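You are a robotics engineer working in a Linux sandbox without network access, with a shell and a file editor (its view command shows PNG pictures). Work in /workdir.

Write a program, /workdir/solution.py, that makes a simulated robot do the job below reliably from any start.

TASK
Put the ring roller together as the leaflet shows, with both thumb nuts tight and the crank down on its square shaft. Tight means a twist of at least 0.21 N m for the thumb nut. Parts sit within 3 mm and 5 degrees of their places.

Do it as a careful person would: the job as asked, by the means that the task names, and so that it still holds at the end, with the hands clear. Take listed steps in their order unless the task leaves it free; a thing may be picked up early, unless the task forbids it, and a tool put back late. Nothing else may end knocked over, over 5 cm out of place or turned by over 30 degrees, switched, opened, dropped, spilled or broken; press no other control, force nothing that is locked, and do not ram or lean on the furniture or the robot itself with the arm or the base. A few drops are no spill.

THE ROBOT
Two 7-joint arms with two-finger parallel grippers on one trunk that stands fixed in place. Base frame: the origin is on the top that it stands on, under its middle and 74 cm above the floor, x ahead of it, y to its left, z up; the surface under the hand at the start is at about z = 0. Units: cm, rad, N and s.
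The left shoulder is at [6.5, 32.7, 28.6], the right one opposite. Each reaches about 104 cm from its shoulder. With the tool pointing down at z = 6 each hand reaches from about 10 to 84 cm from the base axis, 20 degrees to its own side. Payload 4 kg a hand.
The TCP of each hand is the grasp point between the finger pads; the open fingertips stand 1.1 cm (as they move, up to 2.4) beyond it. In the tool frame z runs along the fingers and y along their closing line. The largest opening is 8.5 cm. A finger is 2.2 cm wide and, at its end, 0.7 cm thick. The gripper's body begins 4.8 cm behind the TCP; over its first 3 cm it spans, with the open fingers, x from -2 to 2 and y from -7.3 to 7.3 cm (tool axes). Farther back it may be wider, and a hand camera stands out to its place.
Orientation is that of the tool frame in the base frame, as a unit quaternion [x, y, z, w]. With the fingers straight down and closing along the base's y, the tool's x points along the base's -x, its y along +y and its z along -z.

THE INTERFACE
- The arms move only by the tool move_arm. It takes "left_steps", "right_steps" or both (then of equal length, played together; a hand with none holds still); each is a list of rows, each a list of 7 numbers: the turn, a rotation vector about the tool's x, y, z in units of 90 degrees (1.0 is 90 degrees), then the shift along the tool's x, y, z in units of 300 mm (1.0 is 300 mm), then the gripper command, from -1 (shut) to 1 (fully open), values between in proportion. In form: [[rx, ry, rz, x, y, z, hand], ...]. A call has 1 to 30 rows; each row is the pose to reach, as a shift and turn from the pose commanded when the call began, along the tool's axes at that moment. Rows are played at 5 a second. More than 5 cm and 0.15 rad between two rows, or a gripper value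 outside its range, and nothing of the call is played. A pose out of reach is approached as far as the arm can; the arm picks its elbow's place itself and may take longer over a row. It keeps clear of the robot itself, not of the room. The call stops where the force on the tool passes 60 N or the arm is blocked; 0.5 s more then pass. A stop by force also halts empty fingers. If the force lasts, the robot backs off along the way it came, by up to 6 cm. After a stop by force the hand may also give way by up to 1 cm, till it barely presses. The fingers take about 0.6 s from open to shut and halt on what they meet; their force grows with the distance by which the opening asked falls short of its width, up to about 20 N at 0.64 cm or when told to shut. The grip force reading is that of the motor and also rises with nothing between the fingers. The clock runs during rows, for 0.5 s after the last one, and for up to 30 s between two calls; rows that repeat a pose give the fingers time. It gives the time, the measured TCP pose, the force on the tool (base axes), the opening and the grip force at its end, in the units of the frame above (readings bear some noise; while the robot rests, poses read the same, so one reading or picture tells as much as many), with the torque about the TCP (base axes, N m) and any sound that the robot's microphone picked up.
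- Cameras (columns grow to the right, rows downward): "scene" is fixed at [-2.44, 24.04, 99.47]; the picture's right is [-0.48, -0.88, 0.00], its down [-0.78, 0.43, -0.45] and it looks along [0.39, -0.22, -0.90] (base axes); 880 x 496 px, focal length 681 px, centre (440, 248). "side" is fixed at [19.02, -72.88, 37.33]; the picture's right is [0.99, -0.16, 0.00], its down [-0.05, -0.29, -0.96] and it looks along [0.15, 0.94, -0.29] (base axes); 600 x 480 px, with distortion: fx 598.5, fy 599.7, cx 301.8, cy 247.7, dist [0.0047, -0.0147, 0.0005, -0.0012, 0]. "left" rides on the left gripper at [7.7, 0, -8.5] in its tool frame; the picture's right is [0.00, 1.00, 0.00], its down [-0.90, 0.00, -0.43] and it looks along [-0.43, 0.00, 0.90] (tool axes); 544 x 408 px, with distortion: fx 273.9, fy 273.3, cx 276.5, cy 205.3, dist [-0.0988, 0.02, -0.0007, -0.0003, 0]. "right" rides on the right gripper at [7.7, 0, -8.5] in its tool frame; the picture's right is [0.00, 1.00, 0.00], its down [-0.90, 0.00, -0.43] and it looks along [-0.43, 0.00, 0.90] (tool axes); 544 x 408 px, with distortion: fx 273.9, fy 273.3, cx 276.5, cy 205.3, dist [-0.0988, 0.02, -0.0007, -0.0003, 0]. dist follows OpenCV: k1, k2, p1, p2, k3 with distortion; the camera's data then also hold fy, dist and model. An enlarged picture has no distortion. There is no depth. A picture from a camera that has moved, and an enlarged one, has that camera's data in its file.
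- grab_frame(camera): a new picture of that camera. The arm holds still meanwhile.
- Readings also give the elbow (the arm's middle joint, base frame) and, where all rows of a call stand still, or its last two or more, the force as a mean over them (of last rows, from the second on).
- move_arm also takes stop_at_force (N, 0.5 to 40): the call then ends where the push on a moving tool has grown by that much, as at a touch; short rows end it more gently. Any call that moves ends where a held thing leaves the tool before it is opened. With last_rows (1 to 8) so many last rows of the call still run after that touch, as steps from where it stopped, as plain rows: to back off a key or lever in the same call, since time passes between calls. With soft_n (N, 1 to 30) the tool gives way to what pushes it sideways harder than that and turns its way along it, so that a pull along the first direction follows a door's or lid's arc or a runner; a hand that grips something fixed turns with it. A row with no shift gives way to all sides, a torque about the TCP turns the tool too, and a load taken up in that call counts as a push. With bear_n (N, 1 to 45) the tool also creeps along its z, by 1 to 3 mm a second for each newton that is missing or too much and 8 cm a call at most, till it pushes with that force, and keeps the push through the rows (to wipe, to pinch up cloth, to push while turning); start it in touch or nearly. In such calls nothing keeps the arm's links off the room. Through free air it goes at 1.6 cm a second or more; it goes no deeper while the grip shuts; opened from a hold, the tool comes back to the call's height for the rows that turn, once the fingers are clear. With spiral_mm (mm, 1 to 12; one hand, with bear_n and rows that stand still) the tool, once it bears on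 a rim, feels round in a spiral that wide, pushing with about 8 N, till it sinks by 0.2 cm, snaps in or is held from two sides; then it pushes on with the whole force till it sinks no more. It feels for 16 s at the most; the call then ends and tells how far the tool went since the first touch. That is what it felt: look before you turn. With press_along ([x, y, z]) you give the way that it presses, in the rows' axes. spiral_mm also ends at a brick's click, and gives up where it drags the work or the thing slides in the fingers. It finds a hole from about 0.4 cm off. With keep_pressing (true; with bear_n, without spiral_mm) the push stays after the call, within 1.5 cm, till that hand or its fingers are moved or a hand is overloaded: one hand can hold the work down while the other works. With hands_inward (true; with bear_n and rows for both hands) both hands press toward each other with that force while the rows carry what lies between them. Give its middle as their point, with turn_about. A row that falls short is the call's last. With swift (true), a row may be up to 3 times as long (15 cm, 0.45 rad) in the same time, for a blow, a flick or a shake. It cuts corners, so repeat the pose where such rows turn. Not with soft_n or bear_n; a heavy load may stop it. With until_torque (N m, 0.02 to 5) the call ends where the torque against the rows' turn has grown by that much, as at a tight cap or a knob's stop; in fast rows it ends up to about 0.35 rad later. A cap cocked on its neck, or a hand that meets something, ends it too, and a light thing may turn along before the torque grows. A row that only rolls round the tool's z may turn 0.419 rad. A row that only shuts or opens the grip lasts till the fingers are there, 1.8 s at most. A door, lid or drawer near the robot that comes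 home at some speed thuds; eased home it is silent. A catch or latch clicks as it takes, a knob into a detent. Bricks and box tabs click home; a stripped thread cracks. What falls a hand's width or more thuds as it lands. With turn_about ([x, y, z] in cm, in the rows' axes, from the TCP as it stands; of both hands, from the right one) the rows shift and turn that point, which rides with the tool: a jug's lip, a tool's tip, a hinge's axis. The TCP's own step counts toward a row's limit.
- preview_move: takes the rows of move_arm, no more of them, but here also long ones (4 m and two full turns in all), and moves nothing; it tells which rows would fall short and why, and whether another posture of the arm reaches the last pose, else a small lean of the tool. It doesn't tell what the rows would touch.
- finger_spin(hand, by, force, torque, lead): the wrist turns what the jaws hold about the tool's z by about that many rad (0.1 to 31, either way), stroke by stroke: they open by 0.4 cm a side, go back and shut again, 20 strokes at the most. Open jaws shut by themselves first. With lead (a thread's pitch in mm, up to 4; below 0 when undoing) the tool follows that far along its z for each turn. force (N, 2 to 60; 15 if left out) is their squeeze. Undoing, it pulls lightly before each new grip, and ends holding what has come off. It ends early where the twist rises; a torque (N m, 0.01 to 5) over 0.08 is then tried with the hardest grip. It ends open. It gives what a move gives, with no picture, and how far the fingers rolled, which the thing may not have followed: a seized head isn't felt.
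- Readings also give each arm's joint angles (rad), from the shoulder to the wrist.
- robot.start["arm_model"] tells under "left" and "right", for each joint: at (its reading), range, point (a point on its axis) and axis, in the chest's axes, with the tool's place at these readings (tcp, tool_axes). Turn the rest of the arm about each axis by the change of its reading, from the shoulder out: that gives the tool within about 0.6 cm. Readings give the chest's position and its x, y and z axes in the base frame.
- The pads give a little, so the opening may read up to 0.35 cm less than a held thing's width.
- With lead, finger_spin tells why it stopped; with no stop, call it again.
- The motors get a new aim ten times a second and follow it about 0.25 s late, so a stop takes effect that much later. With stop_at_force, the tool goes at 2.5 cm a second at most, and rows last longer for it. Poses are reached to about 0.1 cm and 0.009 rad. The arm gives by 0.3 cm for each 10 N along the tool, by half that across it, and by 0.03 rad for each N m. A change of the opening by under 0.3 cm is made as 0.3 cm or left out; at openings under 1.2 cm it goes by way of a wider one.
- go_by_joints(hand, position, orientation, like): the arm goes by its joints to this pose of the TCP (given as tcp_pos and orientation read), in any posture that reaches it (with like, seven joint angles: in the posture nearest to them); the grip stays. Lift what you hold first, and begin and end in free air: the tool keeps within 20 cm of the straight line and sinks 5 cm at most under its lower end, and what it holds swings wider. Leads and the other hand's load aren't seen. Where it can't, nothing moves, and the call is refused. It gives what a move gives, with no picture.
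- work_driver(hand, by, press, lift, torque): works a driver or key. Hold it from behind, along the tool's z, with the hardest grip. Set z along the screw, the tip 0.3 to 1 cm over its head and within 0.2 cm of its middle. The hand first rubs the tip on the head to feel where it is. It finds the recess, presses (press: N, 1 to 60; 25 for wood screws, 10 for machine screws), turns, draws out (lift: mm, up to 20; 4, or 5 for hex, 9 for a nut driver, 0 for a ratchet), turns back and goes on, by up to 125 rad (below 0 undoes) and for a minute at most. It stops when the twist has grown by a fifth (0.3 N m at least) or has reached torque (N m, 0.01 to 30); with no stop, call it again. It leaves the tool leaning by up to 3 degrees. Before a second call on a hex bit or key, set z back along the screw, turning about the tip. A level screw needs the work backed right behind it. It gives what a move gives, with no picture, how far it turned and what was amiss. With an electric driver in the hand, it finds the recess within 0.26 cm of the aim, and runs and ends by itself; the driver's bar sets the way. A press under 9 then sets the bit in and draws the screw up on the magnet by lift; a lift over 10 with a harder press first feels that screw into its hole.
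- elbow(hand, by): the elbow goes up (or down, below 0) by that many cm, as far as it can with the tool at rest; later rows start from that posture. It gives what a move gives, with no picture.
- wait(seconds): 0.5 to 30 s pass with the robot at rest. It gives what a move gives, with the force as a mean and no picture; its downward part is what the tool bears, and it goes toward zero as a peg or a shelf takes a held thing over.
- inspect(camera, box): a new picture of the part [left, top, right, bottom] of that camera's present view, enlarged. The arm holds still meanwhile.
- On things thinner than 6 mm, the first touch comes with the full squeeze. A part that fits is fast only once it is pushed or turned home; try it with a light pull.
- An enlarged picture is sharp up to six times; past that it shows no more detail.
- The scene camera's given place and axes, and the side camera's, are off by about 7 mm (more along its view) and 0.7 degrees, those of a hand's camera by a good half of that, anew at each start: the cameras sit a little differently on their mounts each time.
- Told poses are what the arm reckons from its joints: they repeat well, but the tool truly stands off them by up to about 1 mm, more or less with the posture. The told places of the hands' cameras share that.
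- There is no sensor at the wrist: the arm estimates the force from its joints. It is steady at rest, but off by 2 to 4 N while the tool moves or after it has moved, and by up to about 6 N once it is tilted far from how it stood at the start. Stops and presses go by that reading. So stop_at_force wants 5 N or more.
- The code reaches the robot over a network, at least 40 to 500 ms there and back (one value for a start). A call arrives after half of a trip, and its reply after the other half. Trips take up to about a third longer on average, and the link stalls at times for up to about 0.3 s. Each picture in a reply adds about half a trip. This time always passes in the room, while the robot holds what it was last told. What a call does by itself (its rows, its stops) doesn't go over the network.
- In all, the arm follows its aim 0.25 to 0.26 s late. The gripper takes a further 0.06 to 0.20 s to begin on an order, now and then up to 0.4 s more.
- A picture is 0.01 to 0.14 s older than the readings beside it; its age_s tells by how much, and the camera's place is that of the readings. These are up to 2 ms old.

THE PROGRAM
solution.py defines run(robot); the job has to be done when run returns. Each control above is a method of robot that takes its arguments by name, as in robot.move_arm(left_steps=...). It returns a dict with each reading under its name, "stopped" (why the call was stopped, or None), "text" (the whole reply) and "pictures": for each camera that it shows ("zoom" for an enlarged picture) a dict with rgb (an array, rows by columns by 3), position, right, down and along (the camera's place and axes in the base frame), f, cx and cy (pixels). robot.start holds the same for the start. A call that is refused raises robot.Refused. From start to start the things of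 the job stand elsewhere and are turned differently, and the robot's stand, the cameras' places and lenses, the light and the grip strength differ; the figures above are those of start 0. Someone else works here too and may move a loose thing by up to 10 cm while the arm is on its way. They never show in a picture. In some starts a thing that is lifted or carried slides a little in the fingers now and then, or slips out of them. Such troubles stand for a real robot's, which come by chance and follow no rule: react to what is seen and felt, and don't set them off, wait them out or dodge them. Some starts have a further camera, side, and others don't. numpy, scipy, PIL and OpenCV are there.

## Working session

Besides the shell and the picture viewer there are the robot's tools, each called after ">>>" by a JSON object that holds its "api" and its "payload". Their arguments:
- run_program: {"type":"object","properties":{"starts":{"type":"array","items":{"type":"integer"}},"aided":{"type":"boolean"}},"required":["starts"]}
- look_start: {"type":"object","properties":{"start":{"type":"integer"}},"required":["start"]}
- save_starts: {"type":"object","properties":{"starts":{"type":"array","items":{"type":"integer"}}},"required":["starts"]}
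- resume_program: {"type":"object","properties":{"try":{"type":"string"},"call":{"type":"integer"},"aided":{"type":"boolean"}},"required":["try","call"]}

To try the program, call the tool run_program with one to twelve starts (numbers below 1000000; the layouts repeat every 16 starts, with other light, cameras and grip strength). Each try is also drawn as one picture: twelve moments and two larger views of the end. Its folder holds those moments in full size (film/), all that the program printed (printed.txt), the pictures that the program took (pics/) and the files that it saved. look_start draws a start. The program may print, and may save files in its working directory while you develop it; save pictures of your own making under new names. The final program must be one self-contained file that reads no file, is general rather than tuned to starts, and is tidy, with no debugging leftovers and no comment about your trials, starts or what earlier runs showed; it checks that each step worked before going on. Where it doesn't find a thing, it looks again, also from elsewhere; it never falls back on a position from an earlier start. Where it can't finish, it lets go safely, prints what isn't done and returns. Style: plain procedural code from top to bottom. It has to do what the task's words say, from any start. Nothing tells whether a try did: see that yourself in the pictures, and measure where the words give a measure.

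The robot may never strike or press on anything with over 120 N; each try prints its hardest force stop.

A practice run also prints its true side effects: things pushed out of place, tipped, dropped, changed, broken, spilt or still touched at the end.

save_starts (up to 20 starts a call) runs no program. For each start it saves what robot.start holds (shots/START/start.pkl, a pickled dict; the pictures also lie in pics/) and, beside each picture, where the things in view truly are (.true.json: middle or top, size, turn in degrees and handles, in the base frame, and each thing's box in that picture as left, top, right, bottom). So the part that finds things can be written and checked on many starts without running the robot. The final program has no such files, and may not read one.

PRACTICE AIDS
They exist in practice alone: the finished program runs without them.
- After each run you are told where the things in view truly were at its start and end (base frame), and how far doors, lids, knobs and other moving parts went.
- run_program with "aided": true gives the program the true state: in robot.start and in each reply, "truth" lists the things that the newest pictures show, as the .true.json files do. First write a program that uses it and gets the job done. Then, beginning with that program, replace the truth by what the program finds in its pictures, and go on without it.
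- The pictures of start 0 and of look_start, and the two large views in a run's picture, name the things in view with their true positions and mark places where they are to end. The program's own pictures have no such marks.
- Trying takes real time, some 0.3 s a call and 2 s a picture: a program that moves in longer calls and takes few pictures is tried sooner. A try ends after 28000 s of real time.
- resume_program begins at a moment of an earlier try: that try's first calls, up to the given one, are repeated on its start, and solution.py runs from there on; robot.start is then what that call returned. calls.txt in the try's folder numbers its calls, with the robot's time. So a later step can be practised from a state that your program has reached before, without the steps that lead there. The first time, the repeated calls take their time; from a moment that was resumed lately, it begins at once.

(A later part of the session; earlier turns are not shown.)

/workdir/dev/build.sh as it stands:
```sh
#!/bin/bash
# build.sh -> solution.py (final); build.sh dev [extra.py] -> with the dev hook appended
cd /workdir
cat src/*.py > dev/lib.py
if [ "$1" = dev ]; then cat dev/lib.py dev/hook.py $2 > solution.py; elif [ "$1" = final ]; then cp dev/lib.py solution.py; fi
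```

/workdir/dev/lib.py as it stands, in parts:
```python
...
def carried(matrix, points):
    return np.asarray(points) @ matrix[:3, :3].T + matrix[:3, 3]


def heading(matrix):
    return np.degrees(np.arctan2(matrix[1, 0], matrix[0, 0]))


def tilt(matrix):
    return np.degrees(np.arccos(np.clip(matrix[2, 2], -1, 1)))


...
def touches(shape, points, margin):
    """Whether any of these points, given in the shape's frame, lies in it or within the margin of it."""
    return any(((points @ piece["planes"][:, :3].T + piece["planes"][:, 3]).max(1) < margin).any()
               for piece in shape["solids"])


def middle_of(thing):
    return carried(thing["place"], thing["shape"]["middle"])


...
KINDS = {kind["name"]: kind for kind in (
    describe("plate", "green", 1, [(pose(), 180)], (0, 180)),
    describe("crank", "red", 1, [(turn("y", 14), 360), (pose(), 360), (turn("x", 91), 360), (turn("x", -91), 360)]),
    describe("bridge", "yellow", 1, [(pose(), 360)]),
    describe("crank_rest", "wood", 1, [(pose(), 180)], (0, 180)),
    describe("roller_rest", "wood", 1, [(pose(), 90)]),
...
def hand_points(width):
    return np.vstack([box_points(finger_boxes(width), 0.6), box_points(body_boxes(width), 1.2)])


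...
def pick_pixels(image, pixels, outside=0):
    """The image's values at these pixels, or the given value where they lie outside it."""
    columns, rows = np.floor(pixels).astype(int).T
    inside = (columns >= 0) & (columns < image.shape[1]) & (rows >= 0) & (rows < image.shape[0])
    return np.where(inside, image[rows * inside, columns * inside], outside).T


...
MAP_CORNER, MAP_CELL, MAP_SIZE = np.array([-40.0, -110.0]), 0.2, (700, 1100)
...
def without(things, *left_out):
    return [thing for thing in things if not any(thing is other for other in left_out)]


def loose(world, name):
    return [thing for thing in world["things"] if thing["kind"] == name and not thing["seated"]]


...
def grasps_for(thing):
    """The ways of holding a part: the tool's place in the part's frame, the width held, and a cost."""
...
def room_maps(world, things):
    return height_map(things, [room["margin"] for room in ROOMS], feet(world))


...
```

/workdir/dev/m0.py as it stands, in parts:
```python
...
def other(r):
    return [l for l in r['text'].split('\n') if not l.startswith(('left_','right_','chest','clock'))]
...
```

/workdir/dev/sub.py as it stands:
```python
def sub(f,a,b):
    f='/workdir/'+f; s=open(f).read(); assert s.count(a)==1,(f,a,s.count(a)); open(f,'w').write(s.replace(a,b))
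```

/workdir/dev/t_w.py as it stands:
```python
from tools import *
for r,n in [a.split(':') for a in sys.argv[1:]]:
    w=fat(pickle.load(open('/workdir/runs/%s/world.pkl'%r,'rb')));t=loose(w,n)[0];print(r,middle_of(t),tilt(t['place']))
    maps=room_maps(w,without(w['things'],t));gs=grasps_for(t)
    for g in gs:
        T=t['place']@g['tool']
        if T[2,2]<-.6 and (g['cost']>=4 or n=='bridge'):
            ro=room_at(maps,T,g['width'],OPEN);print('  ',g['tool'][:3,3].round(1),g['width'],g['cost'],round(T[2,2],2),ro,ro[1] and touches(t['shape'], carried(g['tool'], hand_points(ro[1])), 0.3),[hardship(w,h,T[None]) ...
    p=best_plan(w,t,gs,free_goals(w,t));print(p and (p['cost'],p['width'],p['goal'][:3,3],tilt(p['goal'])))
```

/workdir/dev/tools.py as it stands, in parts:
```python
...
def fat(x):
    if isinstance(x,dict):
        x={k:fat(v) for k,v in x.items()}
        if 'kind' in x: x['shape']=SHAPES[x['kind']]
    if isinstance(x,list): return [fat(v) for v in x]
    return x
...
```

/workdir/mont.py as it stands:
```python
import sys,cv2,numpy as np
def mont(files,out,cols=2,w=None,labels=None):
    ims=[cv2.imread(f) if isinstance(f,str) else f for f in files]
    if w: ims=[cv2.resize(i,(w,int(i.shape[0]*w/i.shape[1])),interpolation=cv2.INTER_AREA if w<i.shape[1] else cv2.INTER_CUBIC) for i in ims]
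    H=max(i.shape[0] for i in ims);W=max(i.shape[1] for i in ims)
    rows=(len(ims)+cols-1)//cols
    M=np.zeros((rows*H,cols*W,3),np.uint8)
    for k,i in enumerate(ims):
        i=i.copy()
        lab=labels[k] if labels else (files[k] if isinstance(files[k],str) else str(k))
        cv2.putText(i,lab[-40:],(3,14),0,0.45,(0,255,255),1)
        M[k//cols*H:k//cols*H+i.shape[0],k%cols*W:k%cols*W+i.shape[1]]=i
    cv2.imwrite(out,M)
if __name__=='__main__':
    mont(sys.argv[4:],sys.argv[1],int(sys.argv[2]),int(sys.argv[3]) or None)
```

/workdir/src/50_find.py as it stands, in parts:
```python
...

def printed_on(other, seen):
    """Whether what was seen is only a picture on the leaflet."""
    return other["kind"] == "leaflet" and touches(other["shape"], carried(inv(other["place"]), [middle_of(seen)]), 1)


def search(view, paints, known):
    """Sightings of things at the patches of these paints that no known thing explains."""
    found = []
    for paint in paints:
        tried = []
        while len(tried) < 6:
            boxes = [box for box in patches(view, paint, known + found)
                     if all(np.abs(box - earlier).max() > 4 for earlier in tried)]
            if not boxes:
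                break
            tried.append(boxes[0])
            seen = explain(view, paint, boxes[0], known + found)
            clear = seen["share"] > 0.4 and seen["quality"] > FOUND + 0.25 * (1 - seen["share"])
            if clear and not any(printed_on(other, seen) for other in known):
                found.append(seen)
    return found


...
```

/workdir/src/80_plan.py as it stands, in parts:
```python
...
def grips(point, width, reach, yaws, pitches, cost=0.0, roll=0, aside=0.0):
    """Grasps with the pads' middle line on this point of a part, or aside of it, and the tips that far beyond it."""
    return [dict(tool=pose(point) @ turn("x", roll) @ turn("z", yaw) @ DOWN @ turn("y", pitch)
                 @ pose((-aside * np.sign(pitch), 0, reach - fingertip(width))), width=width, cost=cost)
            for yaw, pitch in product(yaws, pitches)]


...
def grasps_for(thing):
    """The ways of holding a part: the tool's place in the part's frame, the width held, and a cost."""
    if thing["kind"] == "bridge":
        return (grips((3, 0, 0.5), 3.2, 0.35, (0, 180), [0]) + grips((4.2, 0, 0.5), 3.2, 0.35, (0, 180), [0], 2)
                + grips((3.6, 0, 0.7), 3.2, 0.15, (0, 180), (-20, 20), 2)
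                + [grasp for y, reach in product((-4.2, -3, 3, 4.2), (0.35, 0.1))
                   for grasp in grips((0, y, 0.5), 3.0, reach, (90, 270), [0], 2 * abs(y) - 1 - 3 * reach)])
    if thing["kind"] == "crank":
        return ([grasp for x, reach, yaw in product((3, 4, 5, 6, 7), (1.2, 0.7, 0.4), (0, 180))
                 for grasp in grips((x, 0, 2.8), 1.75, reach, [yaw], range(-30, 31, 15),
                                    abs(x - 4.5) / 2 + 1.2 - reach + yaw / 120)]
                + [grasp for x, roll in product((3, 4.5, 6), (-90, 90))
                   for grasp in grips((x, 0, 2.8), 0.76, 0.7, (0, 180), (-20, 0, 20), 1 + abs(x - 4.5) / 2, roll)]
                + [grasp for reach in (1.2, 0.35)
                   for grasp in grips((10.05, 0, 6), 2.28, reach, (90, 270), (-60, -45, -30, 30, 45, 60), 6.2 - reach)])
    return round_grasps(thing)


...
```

```bash
cd /workdir/dev; cat > t_w2.py <<'EOF'
from tools import *
for r,n,sel in [('018_start67','drive',lambda g,T:g['width']==3 and T[2,2]<-.98),('018_start70','bridge',lambda g,T:g['width']==3)]:
    w=fat(pickle.load(open('/workdir/runs/%s/world.pkl'%r,'rb')));t=loose(w,n)[0];print(r,middle_of(t),tilt(t['place']),heading(t['place']),w['plate'][:3,3])
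    print([ (x['kind'],middle_of(x).round(1)) for x in w['things'] if norm(middle_of(x)-middle_of(t))<16])
    maps=room_maps(w,without(w['things'],t))
    for g in grasps_for(t):
        T=t['place']@g['tool']
        if sel(g,T):
            P=carried(T,hand_points(g['width']+.9));d=pick_pixels(maps[2],(P[:,:2]-MAP_CORNER)/MAP_CELL)-P[:,2];k=d.argmax()
            print(g['tool'][:3,3].round(1),d[k].round(2),P[k],hand_points(g['width']+.9)[k])
EOF
python t_w2.py; python -c "
import cv2,glob
print(sorted(glob.glob('/workdir/runs/018_start67/pics/*.png'))[-22:])"; cd ..; dev/lg 018_start67 'STEP 4' '#151' 260 | cut -c1-260
```

```text
018_start67 [ 30.19 -17.11   2.51] 89.69184329416659 175.19549062332743 [31.14 -3.99  0.  ]
[('plate', array([31.1, -4. ,  3.7])), ('crank_rest', array([ 40.4, -27.6,   1.8])), ('bush', array([28.1, -8.5,  3.8])), ('roller', array([28.1, -8.5,  3.8])), ('drive', array([ 30.2, -17.1,   2.5])), ('drive', array([ 30. , -17.3,   2.5])), ('crank', array([ 15.4, -18.6,   2.9]))]
[1.8 3.2 3.3] 1.28 [ 28.64 -20.09   3.71] [ 1.1  -1.95  2.26]
[0.9 3.5 3.3] 1.25 [ 31.17 -20.31   3.74] [-1.1  -1.95  2.26]
[0.9 3.5 3.3] 1.25 [ 31.17 -20.31   3.74] [1.1  1.95 2.26]
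[1.8 3.2 3.3] 1.28 [ 28.64 -20.09   3.71] [-1.1   1.95  2.26]
018_start70 [23.4  -1.43  2.3 ] 13.397664569240195 -44.845605352453454 [31.28  5.91  0.  ]
[('plate', array([31.3,  5.9,  3.7])), ('bush', array([28.3, 10.4,  3.8])), ('bush', array([28.3,  1.4,  3.8])), ('roller', array([28.3, 10.4,  3.8])), ('roller', array([28.3,  1.4,  3.8])), ('drive', array([34.7,  5.9,  5. ])), ('bridge', array([23.4, -1.4,  2.3]))]
[-0.  -4.2  2.5] 14.93 [ 4.62 -2.38 30.07] [  4.6    4.6  -29.38]
[ 0.  -4.2  2.5] 14.93 [ 4.62 -2.38 30.07] [ -4.6   -4.6  -29.38]
[-0.  -4.2  2.7] 14.68 [ 4.56 -2.38 30.32] [  4.6    4.6  -29.38]
[ 0.  -4.2  2.7] 14.68 [ 4.56 -2.38 30.32] [ -4.6   -4.6  -29.38]
[-0.  -3.   2.5] 12.54 [ 4.91 -1.52 32.46] [  4.6    4.6  -31.62]
[ 0.  -3.   2.5] 12.54 [ 4.91 -1.52 32.46] [ -4.6   -4.6  -31.62]
[-0.  -3.   2.7] 12.3 [ 4.85 -1.53 32.7 ] [  4.6    4.6  -31.62]
[ 0.  -3.   2.7] 12.3 [ 4.85 -1.53 32.7 ] [ -4.6   -4.6  -31.62]
[-0.   3.   2.5] 2.69 [25.74  2.    2.61] [-1.1  -2.65  2.26]
[0.  3.  2.5] 2.69 [25.74  2.    2.61] [1.1  2.65 2.26]
[-0.   3.   2.7] 2.45 [25.68  2.    2.85] [-1.1  -2.65  2.26]
[0.  3.  2.7] 2.45 [25.68  2.    2.85] [1.1  2.65 2.26]
[-0.   4.2  2.5] 2.77 [25.43  1.68  2.53] [ 0.55 -2.65  2.26]
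[0.  4.2 2.5] 2.77 [25.43  1.68  2.53] [-0.55  2.65  2.26]
[-0.   4.2  2.7] 2.43 [25.75  2.07  2.87] [ 0.   -2.65  2.26]
[0.  4.2 2.7] 2.43 [25.75  2.07  2.87] [0.   2.65 2.26]
['/workdir/runs/018_start67/pics/134_zoom.png', '/workdir/runs/018_start67/pics/135_zoom.png', '/workdir/runs/018_start67/pics/138_zoom.png', '/workdir/runs/018_start67/pics/142_zoom.png', '/workdir/runs/018_start67/pics/143_zoom.png', '/workdir/runs/018_start67/pics/148_zoom.png', '/workdir/runs/018_start67/pics/151_zoom.png', '/workdir/runs/018_start67/pics/152_zoom.png', '/workdir/runs/018_start67/pics/156_zoom.png', '/workdir/runs/018_start67/pics/165_zoom.png', '/workdir/runs/018_start67/pics/166_zoom.png', '/workdir/runs/018_start67/pics/168_zoom.png', '/workdir/runs/018_start67/pics/169_zoom.png', '/workdir/runs/018_start67/pics/173_zoom.png', '/workdir/runs/018_start67/pics/174_zoom.png', '/workdir/runs/018_start67/pics/176_zoom.png', '/workdir/runs/018_start67/pics/180_zoom.png', '/workdir/runs/018_start67/pics/184_zoom.png', '/workdir/runs/018_start67/pics/190_zoom.png', '/workdir/runs/018_start67/pics/192_zoom.png', '/workdir/runs/018_start67/pics/204_zoom.png', '/workdir/runs/018_start67/pics/205_zoom.png']
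[ 204.6] === STEP 4 drive after call 126
[ 204.6]   <survey> ['crank[ 15.54 -18.74   2.93] t14 h53 q0.79 s1.00', 'bridge[ 21.12 -26.48   0.5 ] t0 h92 q0.81 s0.79', 'drive[ 41.52 -42.38   4.45] t0 h54 q0.84 s0.91', 'nut[43.6  30.94  0.75] t0 h3 q0.81 s0.73', 'nut[22.12 28.2   0.75] t0 h-0 q0.83 s1.00'
[ 204.6]   <best_plan> drive right c1.6 open7.0 w5.0 g[-0.   -0.    4.69] tilt 0/0 goal[34.54 -4.    0.5 ] t0 h90
[ 204.6]   <best_plan> drive right c1.6 open7.0 w5.0 g[-0.   -0.    4.69] tilt 0/0 goal[34.54 -4.    0.5 ] t0 h90
[ 210.3] #127 mv left 22  p [19.89, 63.92, 32.77] w 5.91 F [0.0, -0.1, -1.3] Mz -0.06 q [-0.9  0.1  0.3  1.7 -0.   1.3  0. ]  
[ 213.6] #128 mv right 9  p [41.42, -42.53, 11.65] w 7.03 F [0.3, 0.9, 1.3] Mz -0.07 q [-0.9  0.6 -0.9  2.   0.7  0.8 -1. ]  
[ 213.6]   <best_plan> drive right c0.9 open7.0 w5.0 g[-0.   -0.    4.69] tilt 0/0 goal[34.54 -4.    0.5 ] t0 h90
[ 218.9] #130 mv right 2 {'saf': 12} p [41.62, -42.23, 4.71] w 7.03 F [0.6, 1.1, 0.0] Mz 0.06 q [-0.8  0.7 -0.8  2.1  0.9  0.7 -1.2]  
[ 220.7] #131 mv right 1  p [41.59, -42.25, 4.69] w 4.96 F [1.1, 1.8, 0.8] Mz 0.09 q [-0.8  0.7 -0.8  2.1  0.9  0.7 -1.2]  
[ 220.7]   <close_on> True
[ 220.7]   <pick> True
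[ 220.7] !!! DROP drive at [ 36.62 -15.32   9.74]
[ 223.3] #132 mv right 10  p [35.15, -7.2, 9.7] w 7.53 F [-0.3, -0.1, 1.6] Mz 0.04 q [ 0.1  0.7 -0.9  2.   0.8  0.9 -1.5]  
[ 224.7] #133 mv right 1  p [35.23, -7.21, 9.71] w 0.0 F [-0.8, 1.3, 1.9] Mz 0.07 q [ 0.1  0.7 -0.9  2.   0.8  0.9 -1.5]  
[ 225.6] #134 mv right 1  p [35.23, -7.21, 9.71] w 0.0 F [-0.9, 1.3, 1.9] Mz 0.05 q [ 0.1  0.7 -0.9  2.   0.8  0.9 -1.5]  
[ 226.6] #135 mv right 1  p [35.23, -7.21, 9.7] w 1.01 F [-0.9, 1.3, 1.9] Mz 0.07 q [ 0.1  0.7 -0.9  2.   0.8  0.9 -1.5]  
[ 227.8] #136 mv right 3  p [35.18, -7.24, 16.78] w 1.01 F [1.2, 0.5, -0.7] Mz -0.14 q [-0.   0.6 -1.1  1.9  0.6  1.  -1.4]  
[ 227.8]   <lower_onto_seat> False
[ 227.8]   <plate_shift> [-0.    0.    0.01 -0.06 -0.02  0.  ]
[ 227.8]   <offset> (array([ 0.08, -1.25,  0.21]), array([-0.01, -0.08]), 'h 71.0')
[ 230.1] #139 mv right 2  p [35.04, -3.94, 23.47] w 8.51 F [1.5, -0.3, -0.6] Mz 0.15 q [ 0.   0.6 -1.1  1.7  0.5  1.2 -1.3]  
[ 230.1]   <plate_shift> [-0.    0.   -0.01 -0.06 -0.    0.  ]
[ 230.1]   <offset> (array([ 0.23, -0.85,  0.73]), array([ 0.22, -0.08]), 'h 48.3')
[ 230.1]   <confirm> (False, 'drive[34.54 -4.    4.95] t0 h90 q0.86 s1.00')
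[ 234.8] #142 mv right 16  p [19.78, -64.05, 32.33] w 8.51 F [0.4, 0.1, 0.2] Mz 0.07 q [-2.2  0.4 -1.5  1.7  0.4  1.4 -0.5]  
[ 239.3] #143 go_by_joints right 0 {'hand': 'right', 'position': [19.990000000000002, -63.98, 32.5], 'like': [-1.1466019188911298, 0.08037619542619412, 0.0, 1.7170415664929806, 5.849318741282912e-17, 1.3441748916706187, 0.01213790509481536], 'orientation': [0.
[ 239.3]   <search> ['drive[ 30.   -17.16   2.81] t88 h4 q0.83 s1.00']
[ 239.3]   <survey> ['crank[ 15.54 -18.74   2.93] t14 h53 q0.79 s1.00', 'bridge[ 21.11 -26.48   0.5 ] t0 h92 q0.85 s1.00', 'nut[43.6  30.94  0.75] t0 h3 q0.81 s0.73', 'nut[22.12 28.2   0.75] t0 h-0 q0.83 s1.00', 'bush[28.16  0.52  3.75] t0 h-2 q0.88 s0.91', 'b
[ 239.3]   <best_plan> drive left c14.2 open7.0 w5.0 g[-1.16 -0.34  4.  ] tilt 28/60 goal[34.54 -4.    0.5 ] t0 h-150
[ 239.3]   <best_plan> drive left c14.2 open7.0 w5.0 g[-1.16 -0.34  4.  ] tilt 28/60 goal[34.54 -4.    0.5 ] t0 h-150
[ 246.2] #146 mv left 22  p [30.29, -14.48, 10.19] w 7.03 F [-3.0, -0.5, 1.4] Mz 0.27 q [ 0.7  0.6 -0.3  1.9 -0.6  0.3 -1.9]  
[ 246.2]   <search> ['drive[ 30.05 -17.26   2.5 ] t90 h-4 q0.61 s1.00']
[ 246.2]   <best_plan> None
[ 246.2]   <pick> False
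[ 246.2]   <survey> ['crank[ 15.54 -18.74   2.93] t14 h53 q0.79 s1.00', 'bridge[ 21.11 -26.48   0.5 ] t0 h92 q0.85 s1.00', 'nut[43.6  30.94  0.75] t0 h3 q0.81 s0.73', 'nut[22.12 28.2   0.75] t0 h-0 q0.83 s1.00', 'bush[28.16  0.52  3.75] t0 h-2 q0.88 s0.91', 'b
[ 246.2]   <best_plan> None
[ 246.2]   <best_plan> None
[ 246.2]   <set_aside> False
[ 246.2]   <best_plan> None
[ 246.2]   <set_aside> False
[ 246.2]   <best_plan> bridge left c3.0 open5.2 w3.2 g[3.   0.   2.48] tilt 0/0 goal[44.9  16.32  0.  ] t0 h150
[ 246.2]   <best_plan> bridge left c3.0 open5.2 w3.2 g[3.   0.   2.48] tilt 0/0 goal[44.9  16.32  0.  ] t0 h150
[ 257.2] #148 mv left 22  p [20.09, -25.55, 13.71] w 5.24 F [-1.6, 2.3, 0.3] Mz 0.09 q [ 1.   0.9 -0.6  1.2  0.4  1.2 -0.3]  
[ 258.6] #149 mv left 3  p [21.08, -26.78, 9.36] w 5.24 F [-0.9, 1.0, 0.3] Mz -0.01 q [ 1.1  1.  -0.6  1.1  0.5  1.2 -0.1]  
[ 258.6]   <best_plan> bridge left c2.6 open5.2 w3.2 g[3.   0.   2.48] tilt 0/0 goal[44.9  16.32  0.  ] t0 h150
[ 263.9] #151 mv left 2 {'saf': 12} p [21.09, -26.68, 2.54] w 5.24 F [0.2, -1.1, 1.9] Mz 0.04 q [ 1.1  1.1 -0.6  1.1  0.6  1.1 -0.1]  
```

```bash
cd /workdir; python - <<'EOF'
import sys;sys.path.insert(0,'dev')
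from sub import sub
sub('src/80_plan.py','''                + [grasp for y, reach in product((-4.2, -3, 3, 4.2), (0.35, 0.1))
                   for grasp in grips((0, y, 0.5), 3.0, reach, (90, 270), [0], 2 * abs(y) - 1 - 3 * reach)])
''','''                + [grasp for y in (-4.2, -3.3, 3.3, 4.2)
                   for grasp in grips((0, y, 0.55), 3.0, 0.2, (90, 270), (-15, 0, 15), 2 * abs(y) - 2)])
''')
sub('src/50_find.py','''def printed_on(other, seen):
    """Whether what was seen is only a picture on the leaflet."""
    return other["kind"] == "leaflet" and touches(other["shape"], carried(inv(other["place"]), [middle_of(seen)]), 1)
''','''def accounts_for(other, seen):
    """Whether what was seen is only this known thing over again, or a picture on the leaflet."""
    if other["kind"] == "leaflet":
        return touches(other["shape"], carried(inv(other["place"]), [middle_of(seen)]), 1)
    alike = KINDS[other["kind"]]["paint"] == KINDS[seen["kind"]]["paint"]
    return alike and norm(middle_of(other) - middle_of(seen)) < 1.4
''')
sub('src/50_find.py','any(printed_on(other, seen) for other in known)','any(accounts_for(other, seen) for other in known + found)')
EOF
dev/build.sh lib; cd dev; python t_w.py 018_start70:bridge | tail -26
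```

```text
   [2.9 0.  2.8] 3.2 2 -0.86 (inf, None) None [np.float64(6.3), np.float64(inf)]
   [-0.  -4.8  2.6] 3.0 6.4 -0.9 (inf, None) None [np.float64(1.4), np.float64(inf)]
   [-0.  -4.2  2.7] 3.0 6.4 -0.97 (inf, None) None [np.float64(1.4), np.float64(2.3)]
   [ 0.  -3.6  2.6] 3.0 6.4 -0.98 (0.0, 5.0) False [np.float64(3.4), np.float64(1.7)]
   [ 0.  -3.6  2.6] 3.0 6.4 -0.98 (0.0, 5.0) False [np.float64(3.4), np.float64(0.6)]
   [ 0.  -4.2  2.7] 3.0 6.4 -0.97 (inf, None) None [np.float64(inf), np.float64(2.3)]
   [-0.  -4.8  2.6] 3.0 6.4 -0.9 (inf, None) None [np.float64(inf), np.float64(inf)]
   [-0.  -3.9  2.6] 3.0 4.6 -0.9 (inf, None) None [np.float64(1.4), np.float64(inf)]
   [-0.  -3.3  2.7] 3.0 4.6 -0.97 (inf, None) None [np.float64(1.5), np.float64(2.2)]
   [ 0.  -2.7  2.6] 3.0 4.6 -0.98 (0.0, 5.0) False [np.float64(3.5), np.float64(1.7)]
   [ 0.  -2.7  2.6] 3.0 4.6 -0.98 (0.0, 5.0) False [np.float64(3.5), np.float64(0.6)]
   [ 0.  -3.3  2.7] 3.0 4.6 -0.97 (inf, None) None [np.float64(inf), np.float64(2.1)]
   [-0.  -3.9  2.6] 3.0 4.6 -0.9 (inf, None) None [np.float64(inf), np.float64(inf)]
   [-0.   2.7  2.6] 3.0 4.6 -0.9 (inf, None) None [np.float64(1.5), np.float64(5.9)]
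   [-0.   3.3  2.7] 3.0 4.6 -0.97 (inf, None) None [np.float64(2.2), np.float64(1.6)]
   [0.  3.9 2.6] 3.0 4.6 -0.98 (inf, None) None [np.float64(4.2), np.float64(2.0)]
   [0.  3.9 2.6] 3.0 4.6 -0.98 (inf, None) None [np.float64(4.0), np.float64(0.6)]
   [0.  3.3 2.7] 3.0 4.6 -0.97 (inf, None) None [np.float64(4.1), np.float64(1.3)]
   [-0.   2.7  2.6] 3.0 4.6 -0.9 (inf, None) None [np.float64(inf), np.float64(5.2)]
   [-0.   3.6  2.6] 3.0 6.4 -0.9 (inf, None) None [np.float64(1.5), np.float64(5.6)]
   [-0.   4.2  2.7] 3.0 6.4 -0.97 (inf, None) None [np.float64(2.3), np.float64(1.5)]
   [0.  4.8 2.6] 3.0 6.4 -0.98 (inf, None) None [np.float64(4.3), np.float64(2.0)]
   [0.  4.8 2.6] 3.0 6.4 -0.98 (inf, None) None [np.float64(4.0), np.float64(0.6)]
   [0.  4.2 2.7] 3.0 6.4 -0.97 (inf, None) None [np.float64(4.2), np.float64(1.2)]
   [-0.   3.6  2.6] 3.0 6.4 -0.9 (inf, None) None [np.float64(inf), np.float64(5.1)]
(np.float64(8.941307630335208), 3.0, array([14.32, -9.1 ,  0.  ]), np.float64(0.0))
```

```bash
cd /workdir; for r in 67 70 77; do tail -2 runs/018_start$r/calls.txt | cut -c1-150; grep -o '#[0-9]* ' runs/018_start$r/log.txt | tail -1; done; python - <<'EOF'
import pickle
for r,k,n in((67,4,172),(70,5,191),(77,4,133)):
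    w=pickle.load(open('runs/018_start%d/world.pkl'%r,'rb'))
    if r==67: w['things']=[t for t in w['things'] if t['kind']!='drive']
    w['balked']=[]
    pickle.dump((k,w),open('runs/018_start%d/w_%d.pkl'%(r,n),'wb'))
EOF
echo '{"quick":1,"resume":"018_start77/w_133.pkl"}' > dev/cfg.json; dev/build.sh dev
```

```text
171 306.1 s inspect
172 306.4 s inspect
#172 
190 317.9 s inspect
191 323.4 s move_arm
#191 
132 257.9 s inspect
133 258.3 s inspect
#133 
```

>>> {"api": "resume_program", "payload": {"try": "018_start77", "call": 133, "aided": true}}

```text
start 77: the program ran to its end; ended at 528 s after 140 calls; force stops 0; side effects: none; picture: runs/019_start77/film.png
truly, at the start (base frame, cm): bronze bush middle [19.6, -21.0, 1.8], turned 16.0 degrees; grooved roller middle [39.6, 41.0, 1.5], turned -113.0 degrees; bronze bush middle [27.3, 15.9, 1.8], turned 84.0 degrees; grooved roller middle [19.0, 20.5, 1.5], turned 23.0 degrees; knurled drive roller middle [24.1, -27.5, 4.5], turned -71.0 degrees; bridge plate middle [15.2, -6.3, 0.5], turned -131.0 degrees; crank middle [41.5, -14.7, 1.3], turned 64.0 degrees; thumb nut middle [33.4, 31.4, 0.8], turned 63.0 degrees; thumb nut middle [35.2, 23.3, 0.8], turned 25.0 degrees; crank rest middle [40.5, -27.5, 1.8], turned -90.0 degrees; leaflet middle [57.6, -8.3, 13.3], turned -94.0 degrees; grease tin middle [67.0, -46.0, 4.3], turned -102.0 degrees; roller rest middle [27.5, -39.0, 1.1], turned -90.0 degrees
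truly, at the end (base frame, cm): bronze bush middle [28.2, -8.5, 3.8], turned 51.0 degrees; grooved roller middle [28.1, 0.4, 3.8], turned 174.0 degrees; bronze bush middle [28.2, 0.5, 3.8], turned 71.0 degrees; grooved roller middle [28.2, -8.6, 3.8], turned -36.0 degrees; knurled drive roller middle [34.6, -4.1, 5.0], turned -180.0 degrees; bridge plate middle [31.6, -4.1, 6.0], turned -91.0 degrees; crank middle [34.6, -9.4, 10.2], turned -90.0 degrees; thumb nut middle [28.2, -8.5, 8.1], turned -6.0 degrees; thumb nut middle [28.2, 0.5, 8.1], turned -29.0 degrees; roller rest middle [27.4, -39.6, 1.1], turned -93.0 degrees
step 4 drive call 133 clock None
step 5 bridge call 175 clock 336.4
step 6 nut call 190 clock 358.7
step 7 nut call 208 clock 388.5
step 8 crank call 224 clock 410.0
The ring roller is put together.
clock 527.6 real 715
```

```bash
cd /workdir; dev/lg 019_start77 'STEP 4' 'STEP 5' 170 | grep -E 'best_plan|measure_held|set_|False|STOP|confirm'; echo; dev/lg 019_start77 'STEP 8' '' 170 | grep -E 'best_plan|measure_held|set_|False|STOP|confirm|turn_cr'; echo '{"quick":1,"resume":"018_start70/w_191.pkl"}' > dev/cfg.json
```

```text
[   0.0]   <best_plan> None
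[   0.0]   <best_plan> drive left c38.1 open5.0 w3.0 g[-3.65 -0.    3.3 ] tilt 0/0 goal[ 26.43 -26.66   2.49] t90 h62
[   0.0]   <best_plan> drive left c38.1 open5.0 w3.0 g[-3.65 -0.    3.3 ] tilt 0/0 goal[ 26.43 -26.66   2.49] t90 h62
[ 267.4]   <best_plan> drive left c36.9 open5.0 w3.0 g[-3.65 -0.    3.3 ] tilt 0/0 goal[ 26.45 -26.68   2.49] t90 h128
[ 274.5]   <best_plan> drive left c33.0 open8.5 w3.0 g[-3.65 -0.    3.3 ] tilt 0/0 goal[ 26.45 -26.69   2.5 ] t90 h-176
[ 277.9]   <measure_held> True change in tool frame [-0.04 -0.21  0.03  0.03  0.01  0.06] [0.84 0.87 0.87]
[ 283.5]   <set_down> None
[ 283.5]   <set_aside> True
[ 283.5]   <best_plan> drive left c8.8 open7.0 w5.0 g[-0.56  0.    3.86] tilt 45/45 goal[34.65 -4.12  0.5 ] t0 h-135
[ 283.5]   <best_plan> drive left c8.8 open7.0 w5.0 g[-0.56  0.    3.86] tilt 45/45 goal[34.65 -4.12  0.5 ] t0 h-135
[ 288.3]   <best_plan> drive left c8.3 open7.0 w5.0 g[-0.56  0.    3.86] tilt 45/45 goal[34.65 -4.12  0.5 ] t0 h-135
[ 301.1]   <measure_held> True change in tool frame [ 0.14  0.32 -0.53 -0.35  0.1  -0.08] [0.68 0.44 0.69 0.44 0.45 0.51 0.45 0.44 0.51 0.42 0.41 0.41 0.77]
[ 301.1]   <lower_onto_seat> False
[ 301.1]   <best_plan> drive left c5.5 open8.5 w5.0 g[-0.75 -0.09  3.55] tilt 45/45 goal[34. 14.  0.] t0 h-150
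[ 304.9]   <measure_held> True change in tool frame [ 0.01 -0.27 -0.01  0.05  0.04  0.01] [0.76 0.37 0.75]
[ 310.9]   <set_down> None
[ 310.9]   <best_plan> drive left c1.3 open7.0 w5.0 g[-0.    0.    4.69] tilt 0/0 goal[34.65 -4.12  0.5 ] t0 h-180
[ 310.9]   <best_plan> drive left c1.3 open7.0 w5.0 g[-0.    0.    4.69] tilt 0/0 goal[34.65 -4.12  0.5 ] t0 h-180
[ 320.0]   <best_plan> drive left c1.1 open7.0 w5.0 g[-0.    0.    4.69] tilt 0/0 goal[34.65 -4.12  0.5 ] t0 h-180
[ 328.6]   <measure_held> True change in tool frame [ 0.27  0.02  0.05  0.13  0.12 -0.02] [0.86 0.86 0.86]
[ 333.3]   <measure_held> True change in tool frame [ 0.04 -0.11 -0.01  0.03  0.05 -0.02] [0.85 0.86 0.86]
[ 336.4]   <confirm> (True, 'drive[34.65 -4.12  4.95] t0 h-180 q0.86 s1.00')

[ 412.6]   <best_plan> crank right c24.5 open1.7 w0.8 g[6.   1.72 2.8 ] tilt 2/1 goal[35.07 11.81  1.45] t91 h120
[ 412.6]   <best_plan> crank right c24.5 open1.7 w0.8 g[6.   1.72 2.8 ] tilt 2/1 goal[35.07 11.81  1.45] t91 h120
[ 418.7]   <best_plan> crank right c23.3 open1.7 w0.8 g[4.5  1.72 2.8 ] tilt 1/1 goal[35.07 11.81  1.45] t91 h120
[ 429.7]   <best_plan> crank right c20.2 open8.5 w0.8 g[4.5  1.72 2.8 ] tilt 1/1 goal[35.07 11.81  1.45] t91 h120
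[ 433.2]   <measure_held> True change in tool frame [ 0.22 -0.84  0.16 -0.02 -0.08  0.07] [0.85 0.86 0.86]
[ 439.0]   <set_down> None
[ 439.0]   <set_aside> True
[ 442.8]   <best_plan> crank left c12.8 open4.3 w2.3 g[10.05  1.45  7.45] tilt 46/47 goal[31.07 20.85  0.34] t14 h-30
[ 442.8]   <best_plan> crank left c12.8 open4.3 w2.3 g[10.05  1.45  7.45] tilt 46/47 goal[31.07 20.85  0.34] t14 h-30
[ 455.0]   <best_plan> crank left c12.0 open4.3 w2.3 g[10.05  1.45  7.45] tilt 45/47 goal[31.07 20.85  0.34] t14 h-30
[ 469.2]   <best_plan> crank left c6.1 open8.5 w2.3 g[10.05  1.45  7.45] tilt 45/47 goal[31.07 20.85  0.34] t14 h-30
[ 474.9]   <measure_held> True change in tool frame [ 0.27  0.32  0.12  0.31 -0.02  0.05] [0.84 0.86 0.87]
[ 481.5]   <set_down> None
[ 481.5]   <set_aside> True
[ 486.4]   <best_plan> crank right c2.5 open3.8 w1.8 g[4.   0.   4.01] tilt 14/0 goal[34.65 -4.12  6.55] t0 h-90
[ 486.4]   <best_plan> crank right c2.5 open3.8 w1.8 g[4.   0.   4.01] tilt 14/0 goal[34.65 -4.12  6.55] t0 h-90
[ 501.2]   <best_plan> crank right c1.4 open3.8 w1.8 g[4.   0.   4.01] tilt 14/0 goal[34.65 -4.12  6.55] t0 h-90
[ 512.7]   <measure_held> True change in tool frame [-0.1  -0.   -0.19  0.06  0.06 -0.08] [0.84 0.83 0.83]
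[ 518.1]   <measure_held> True change in tool frame [-0.01  0.25  0.06 -0.02 -0.01 -0.03] [0.84 0.84 0.84]
[ 521.6]   <confirm> (True, 'crank[34.67 -9.02 10.45] t0 h-90 q0.85 s1.00')
[ 521.6]   <best_plan> crank right c0.3 open3.8 w1.8 g[4.   0.   4.01] tilt 0/0 goal[34.65 -4.12  6.55] t0 h-90
[ 521.6]   <turn_crank> True
[ 521.6]   <set_down> None
```

>>> {"api": "resume_program", "payload": {"try": "018_start70", "call": 191, "aided": true}}

```text
start 70: the program ran to its end; ended at 465 s after 74 calls; force stops 0; side effects: none; picture: runs/020_start70/film.png
truly, at the start (base frame, cm): bronze bush middle [43.6, 0.6, 1.8], turned 133.0 degrees; grooved roller middle [5.5, 21.5, 1.5], turned -38.0 degrees; bronze bush middle [17.8, 15.0, 1.8], turned 77.0 degrees; grooved roller middle [26.2, 27.9, 1.5], turned -32.0 degrees; knurled drive roller middle [18.0, -29.3, 4.5], turned -58.0 degrees; bridge plate middle [14.6, -13.6, 0.5], turned 128.0 degrees; crank middle [41.4, -11.3, 1.3], turned 153.0 degrees; thumb nut middle [32.7, 35.7, 0.8], turned -78.0 degrees; thumb nut middle [23.8, 36.4, 0.8], turned -135.0 degrees; crank rest middle [37.1, -21.1, 1.8], turned -100.0 degrees; leaflet middle [60.9, 2.4, 13.3], turned -88.0 degrees; roller rest middle [27.5, -29.0, 1.1], turned -90.0 degrees; grease tin middle [67.0, -36.0, 4.3], turned -102.0 degrees
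truly, at the end (base frame, cm): bronze bush middle [28.2, 1.5, 3.8], turned 146.0 degrees; grooved roller middle [28.2, 10.5, 3.8], turned -75.0 degrees; bronze bush middle [28.2, 10.5, 3.8], turned 59.0 degrees; grooved roller middle [28.2, 1.6, 3.8], turned -33.0 degrees; knurled drive roller middle [34.6, 6.0, 5.0], turned -90.0 degrees; bridge plate middle [31.6, 6.0, 5.9], turned -90.0 degrees; crank middle [41.4, -11.3, 1.3], turned 153.0 degrees; thumb nut middle [28.2, 1.5, 8.1], turned 170.0 degrees; thumb nut middle [28.2, 10.5, 8.1], turned 142.0 degrees
step 5 bridge call 191 clock None
step 6 nut call 206 clock 352.4
step 7 nut call 235 clock 398.8
step 8 crank call 251 clock 419.9
Not done: fit a crank, turn the crank as shown
clock 465.1 real 604
```

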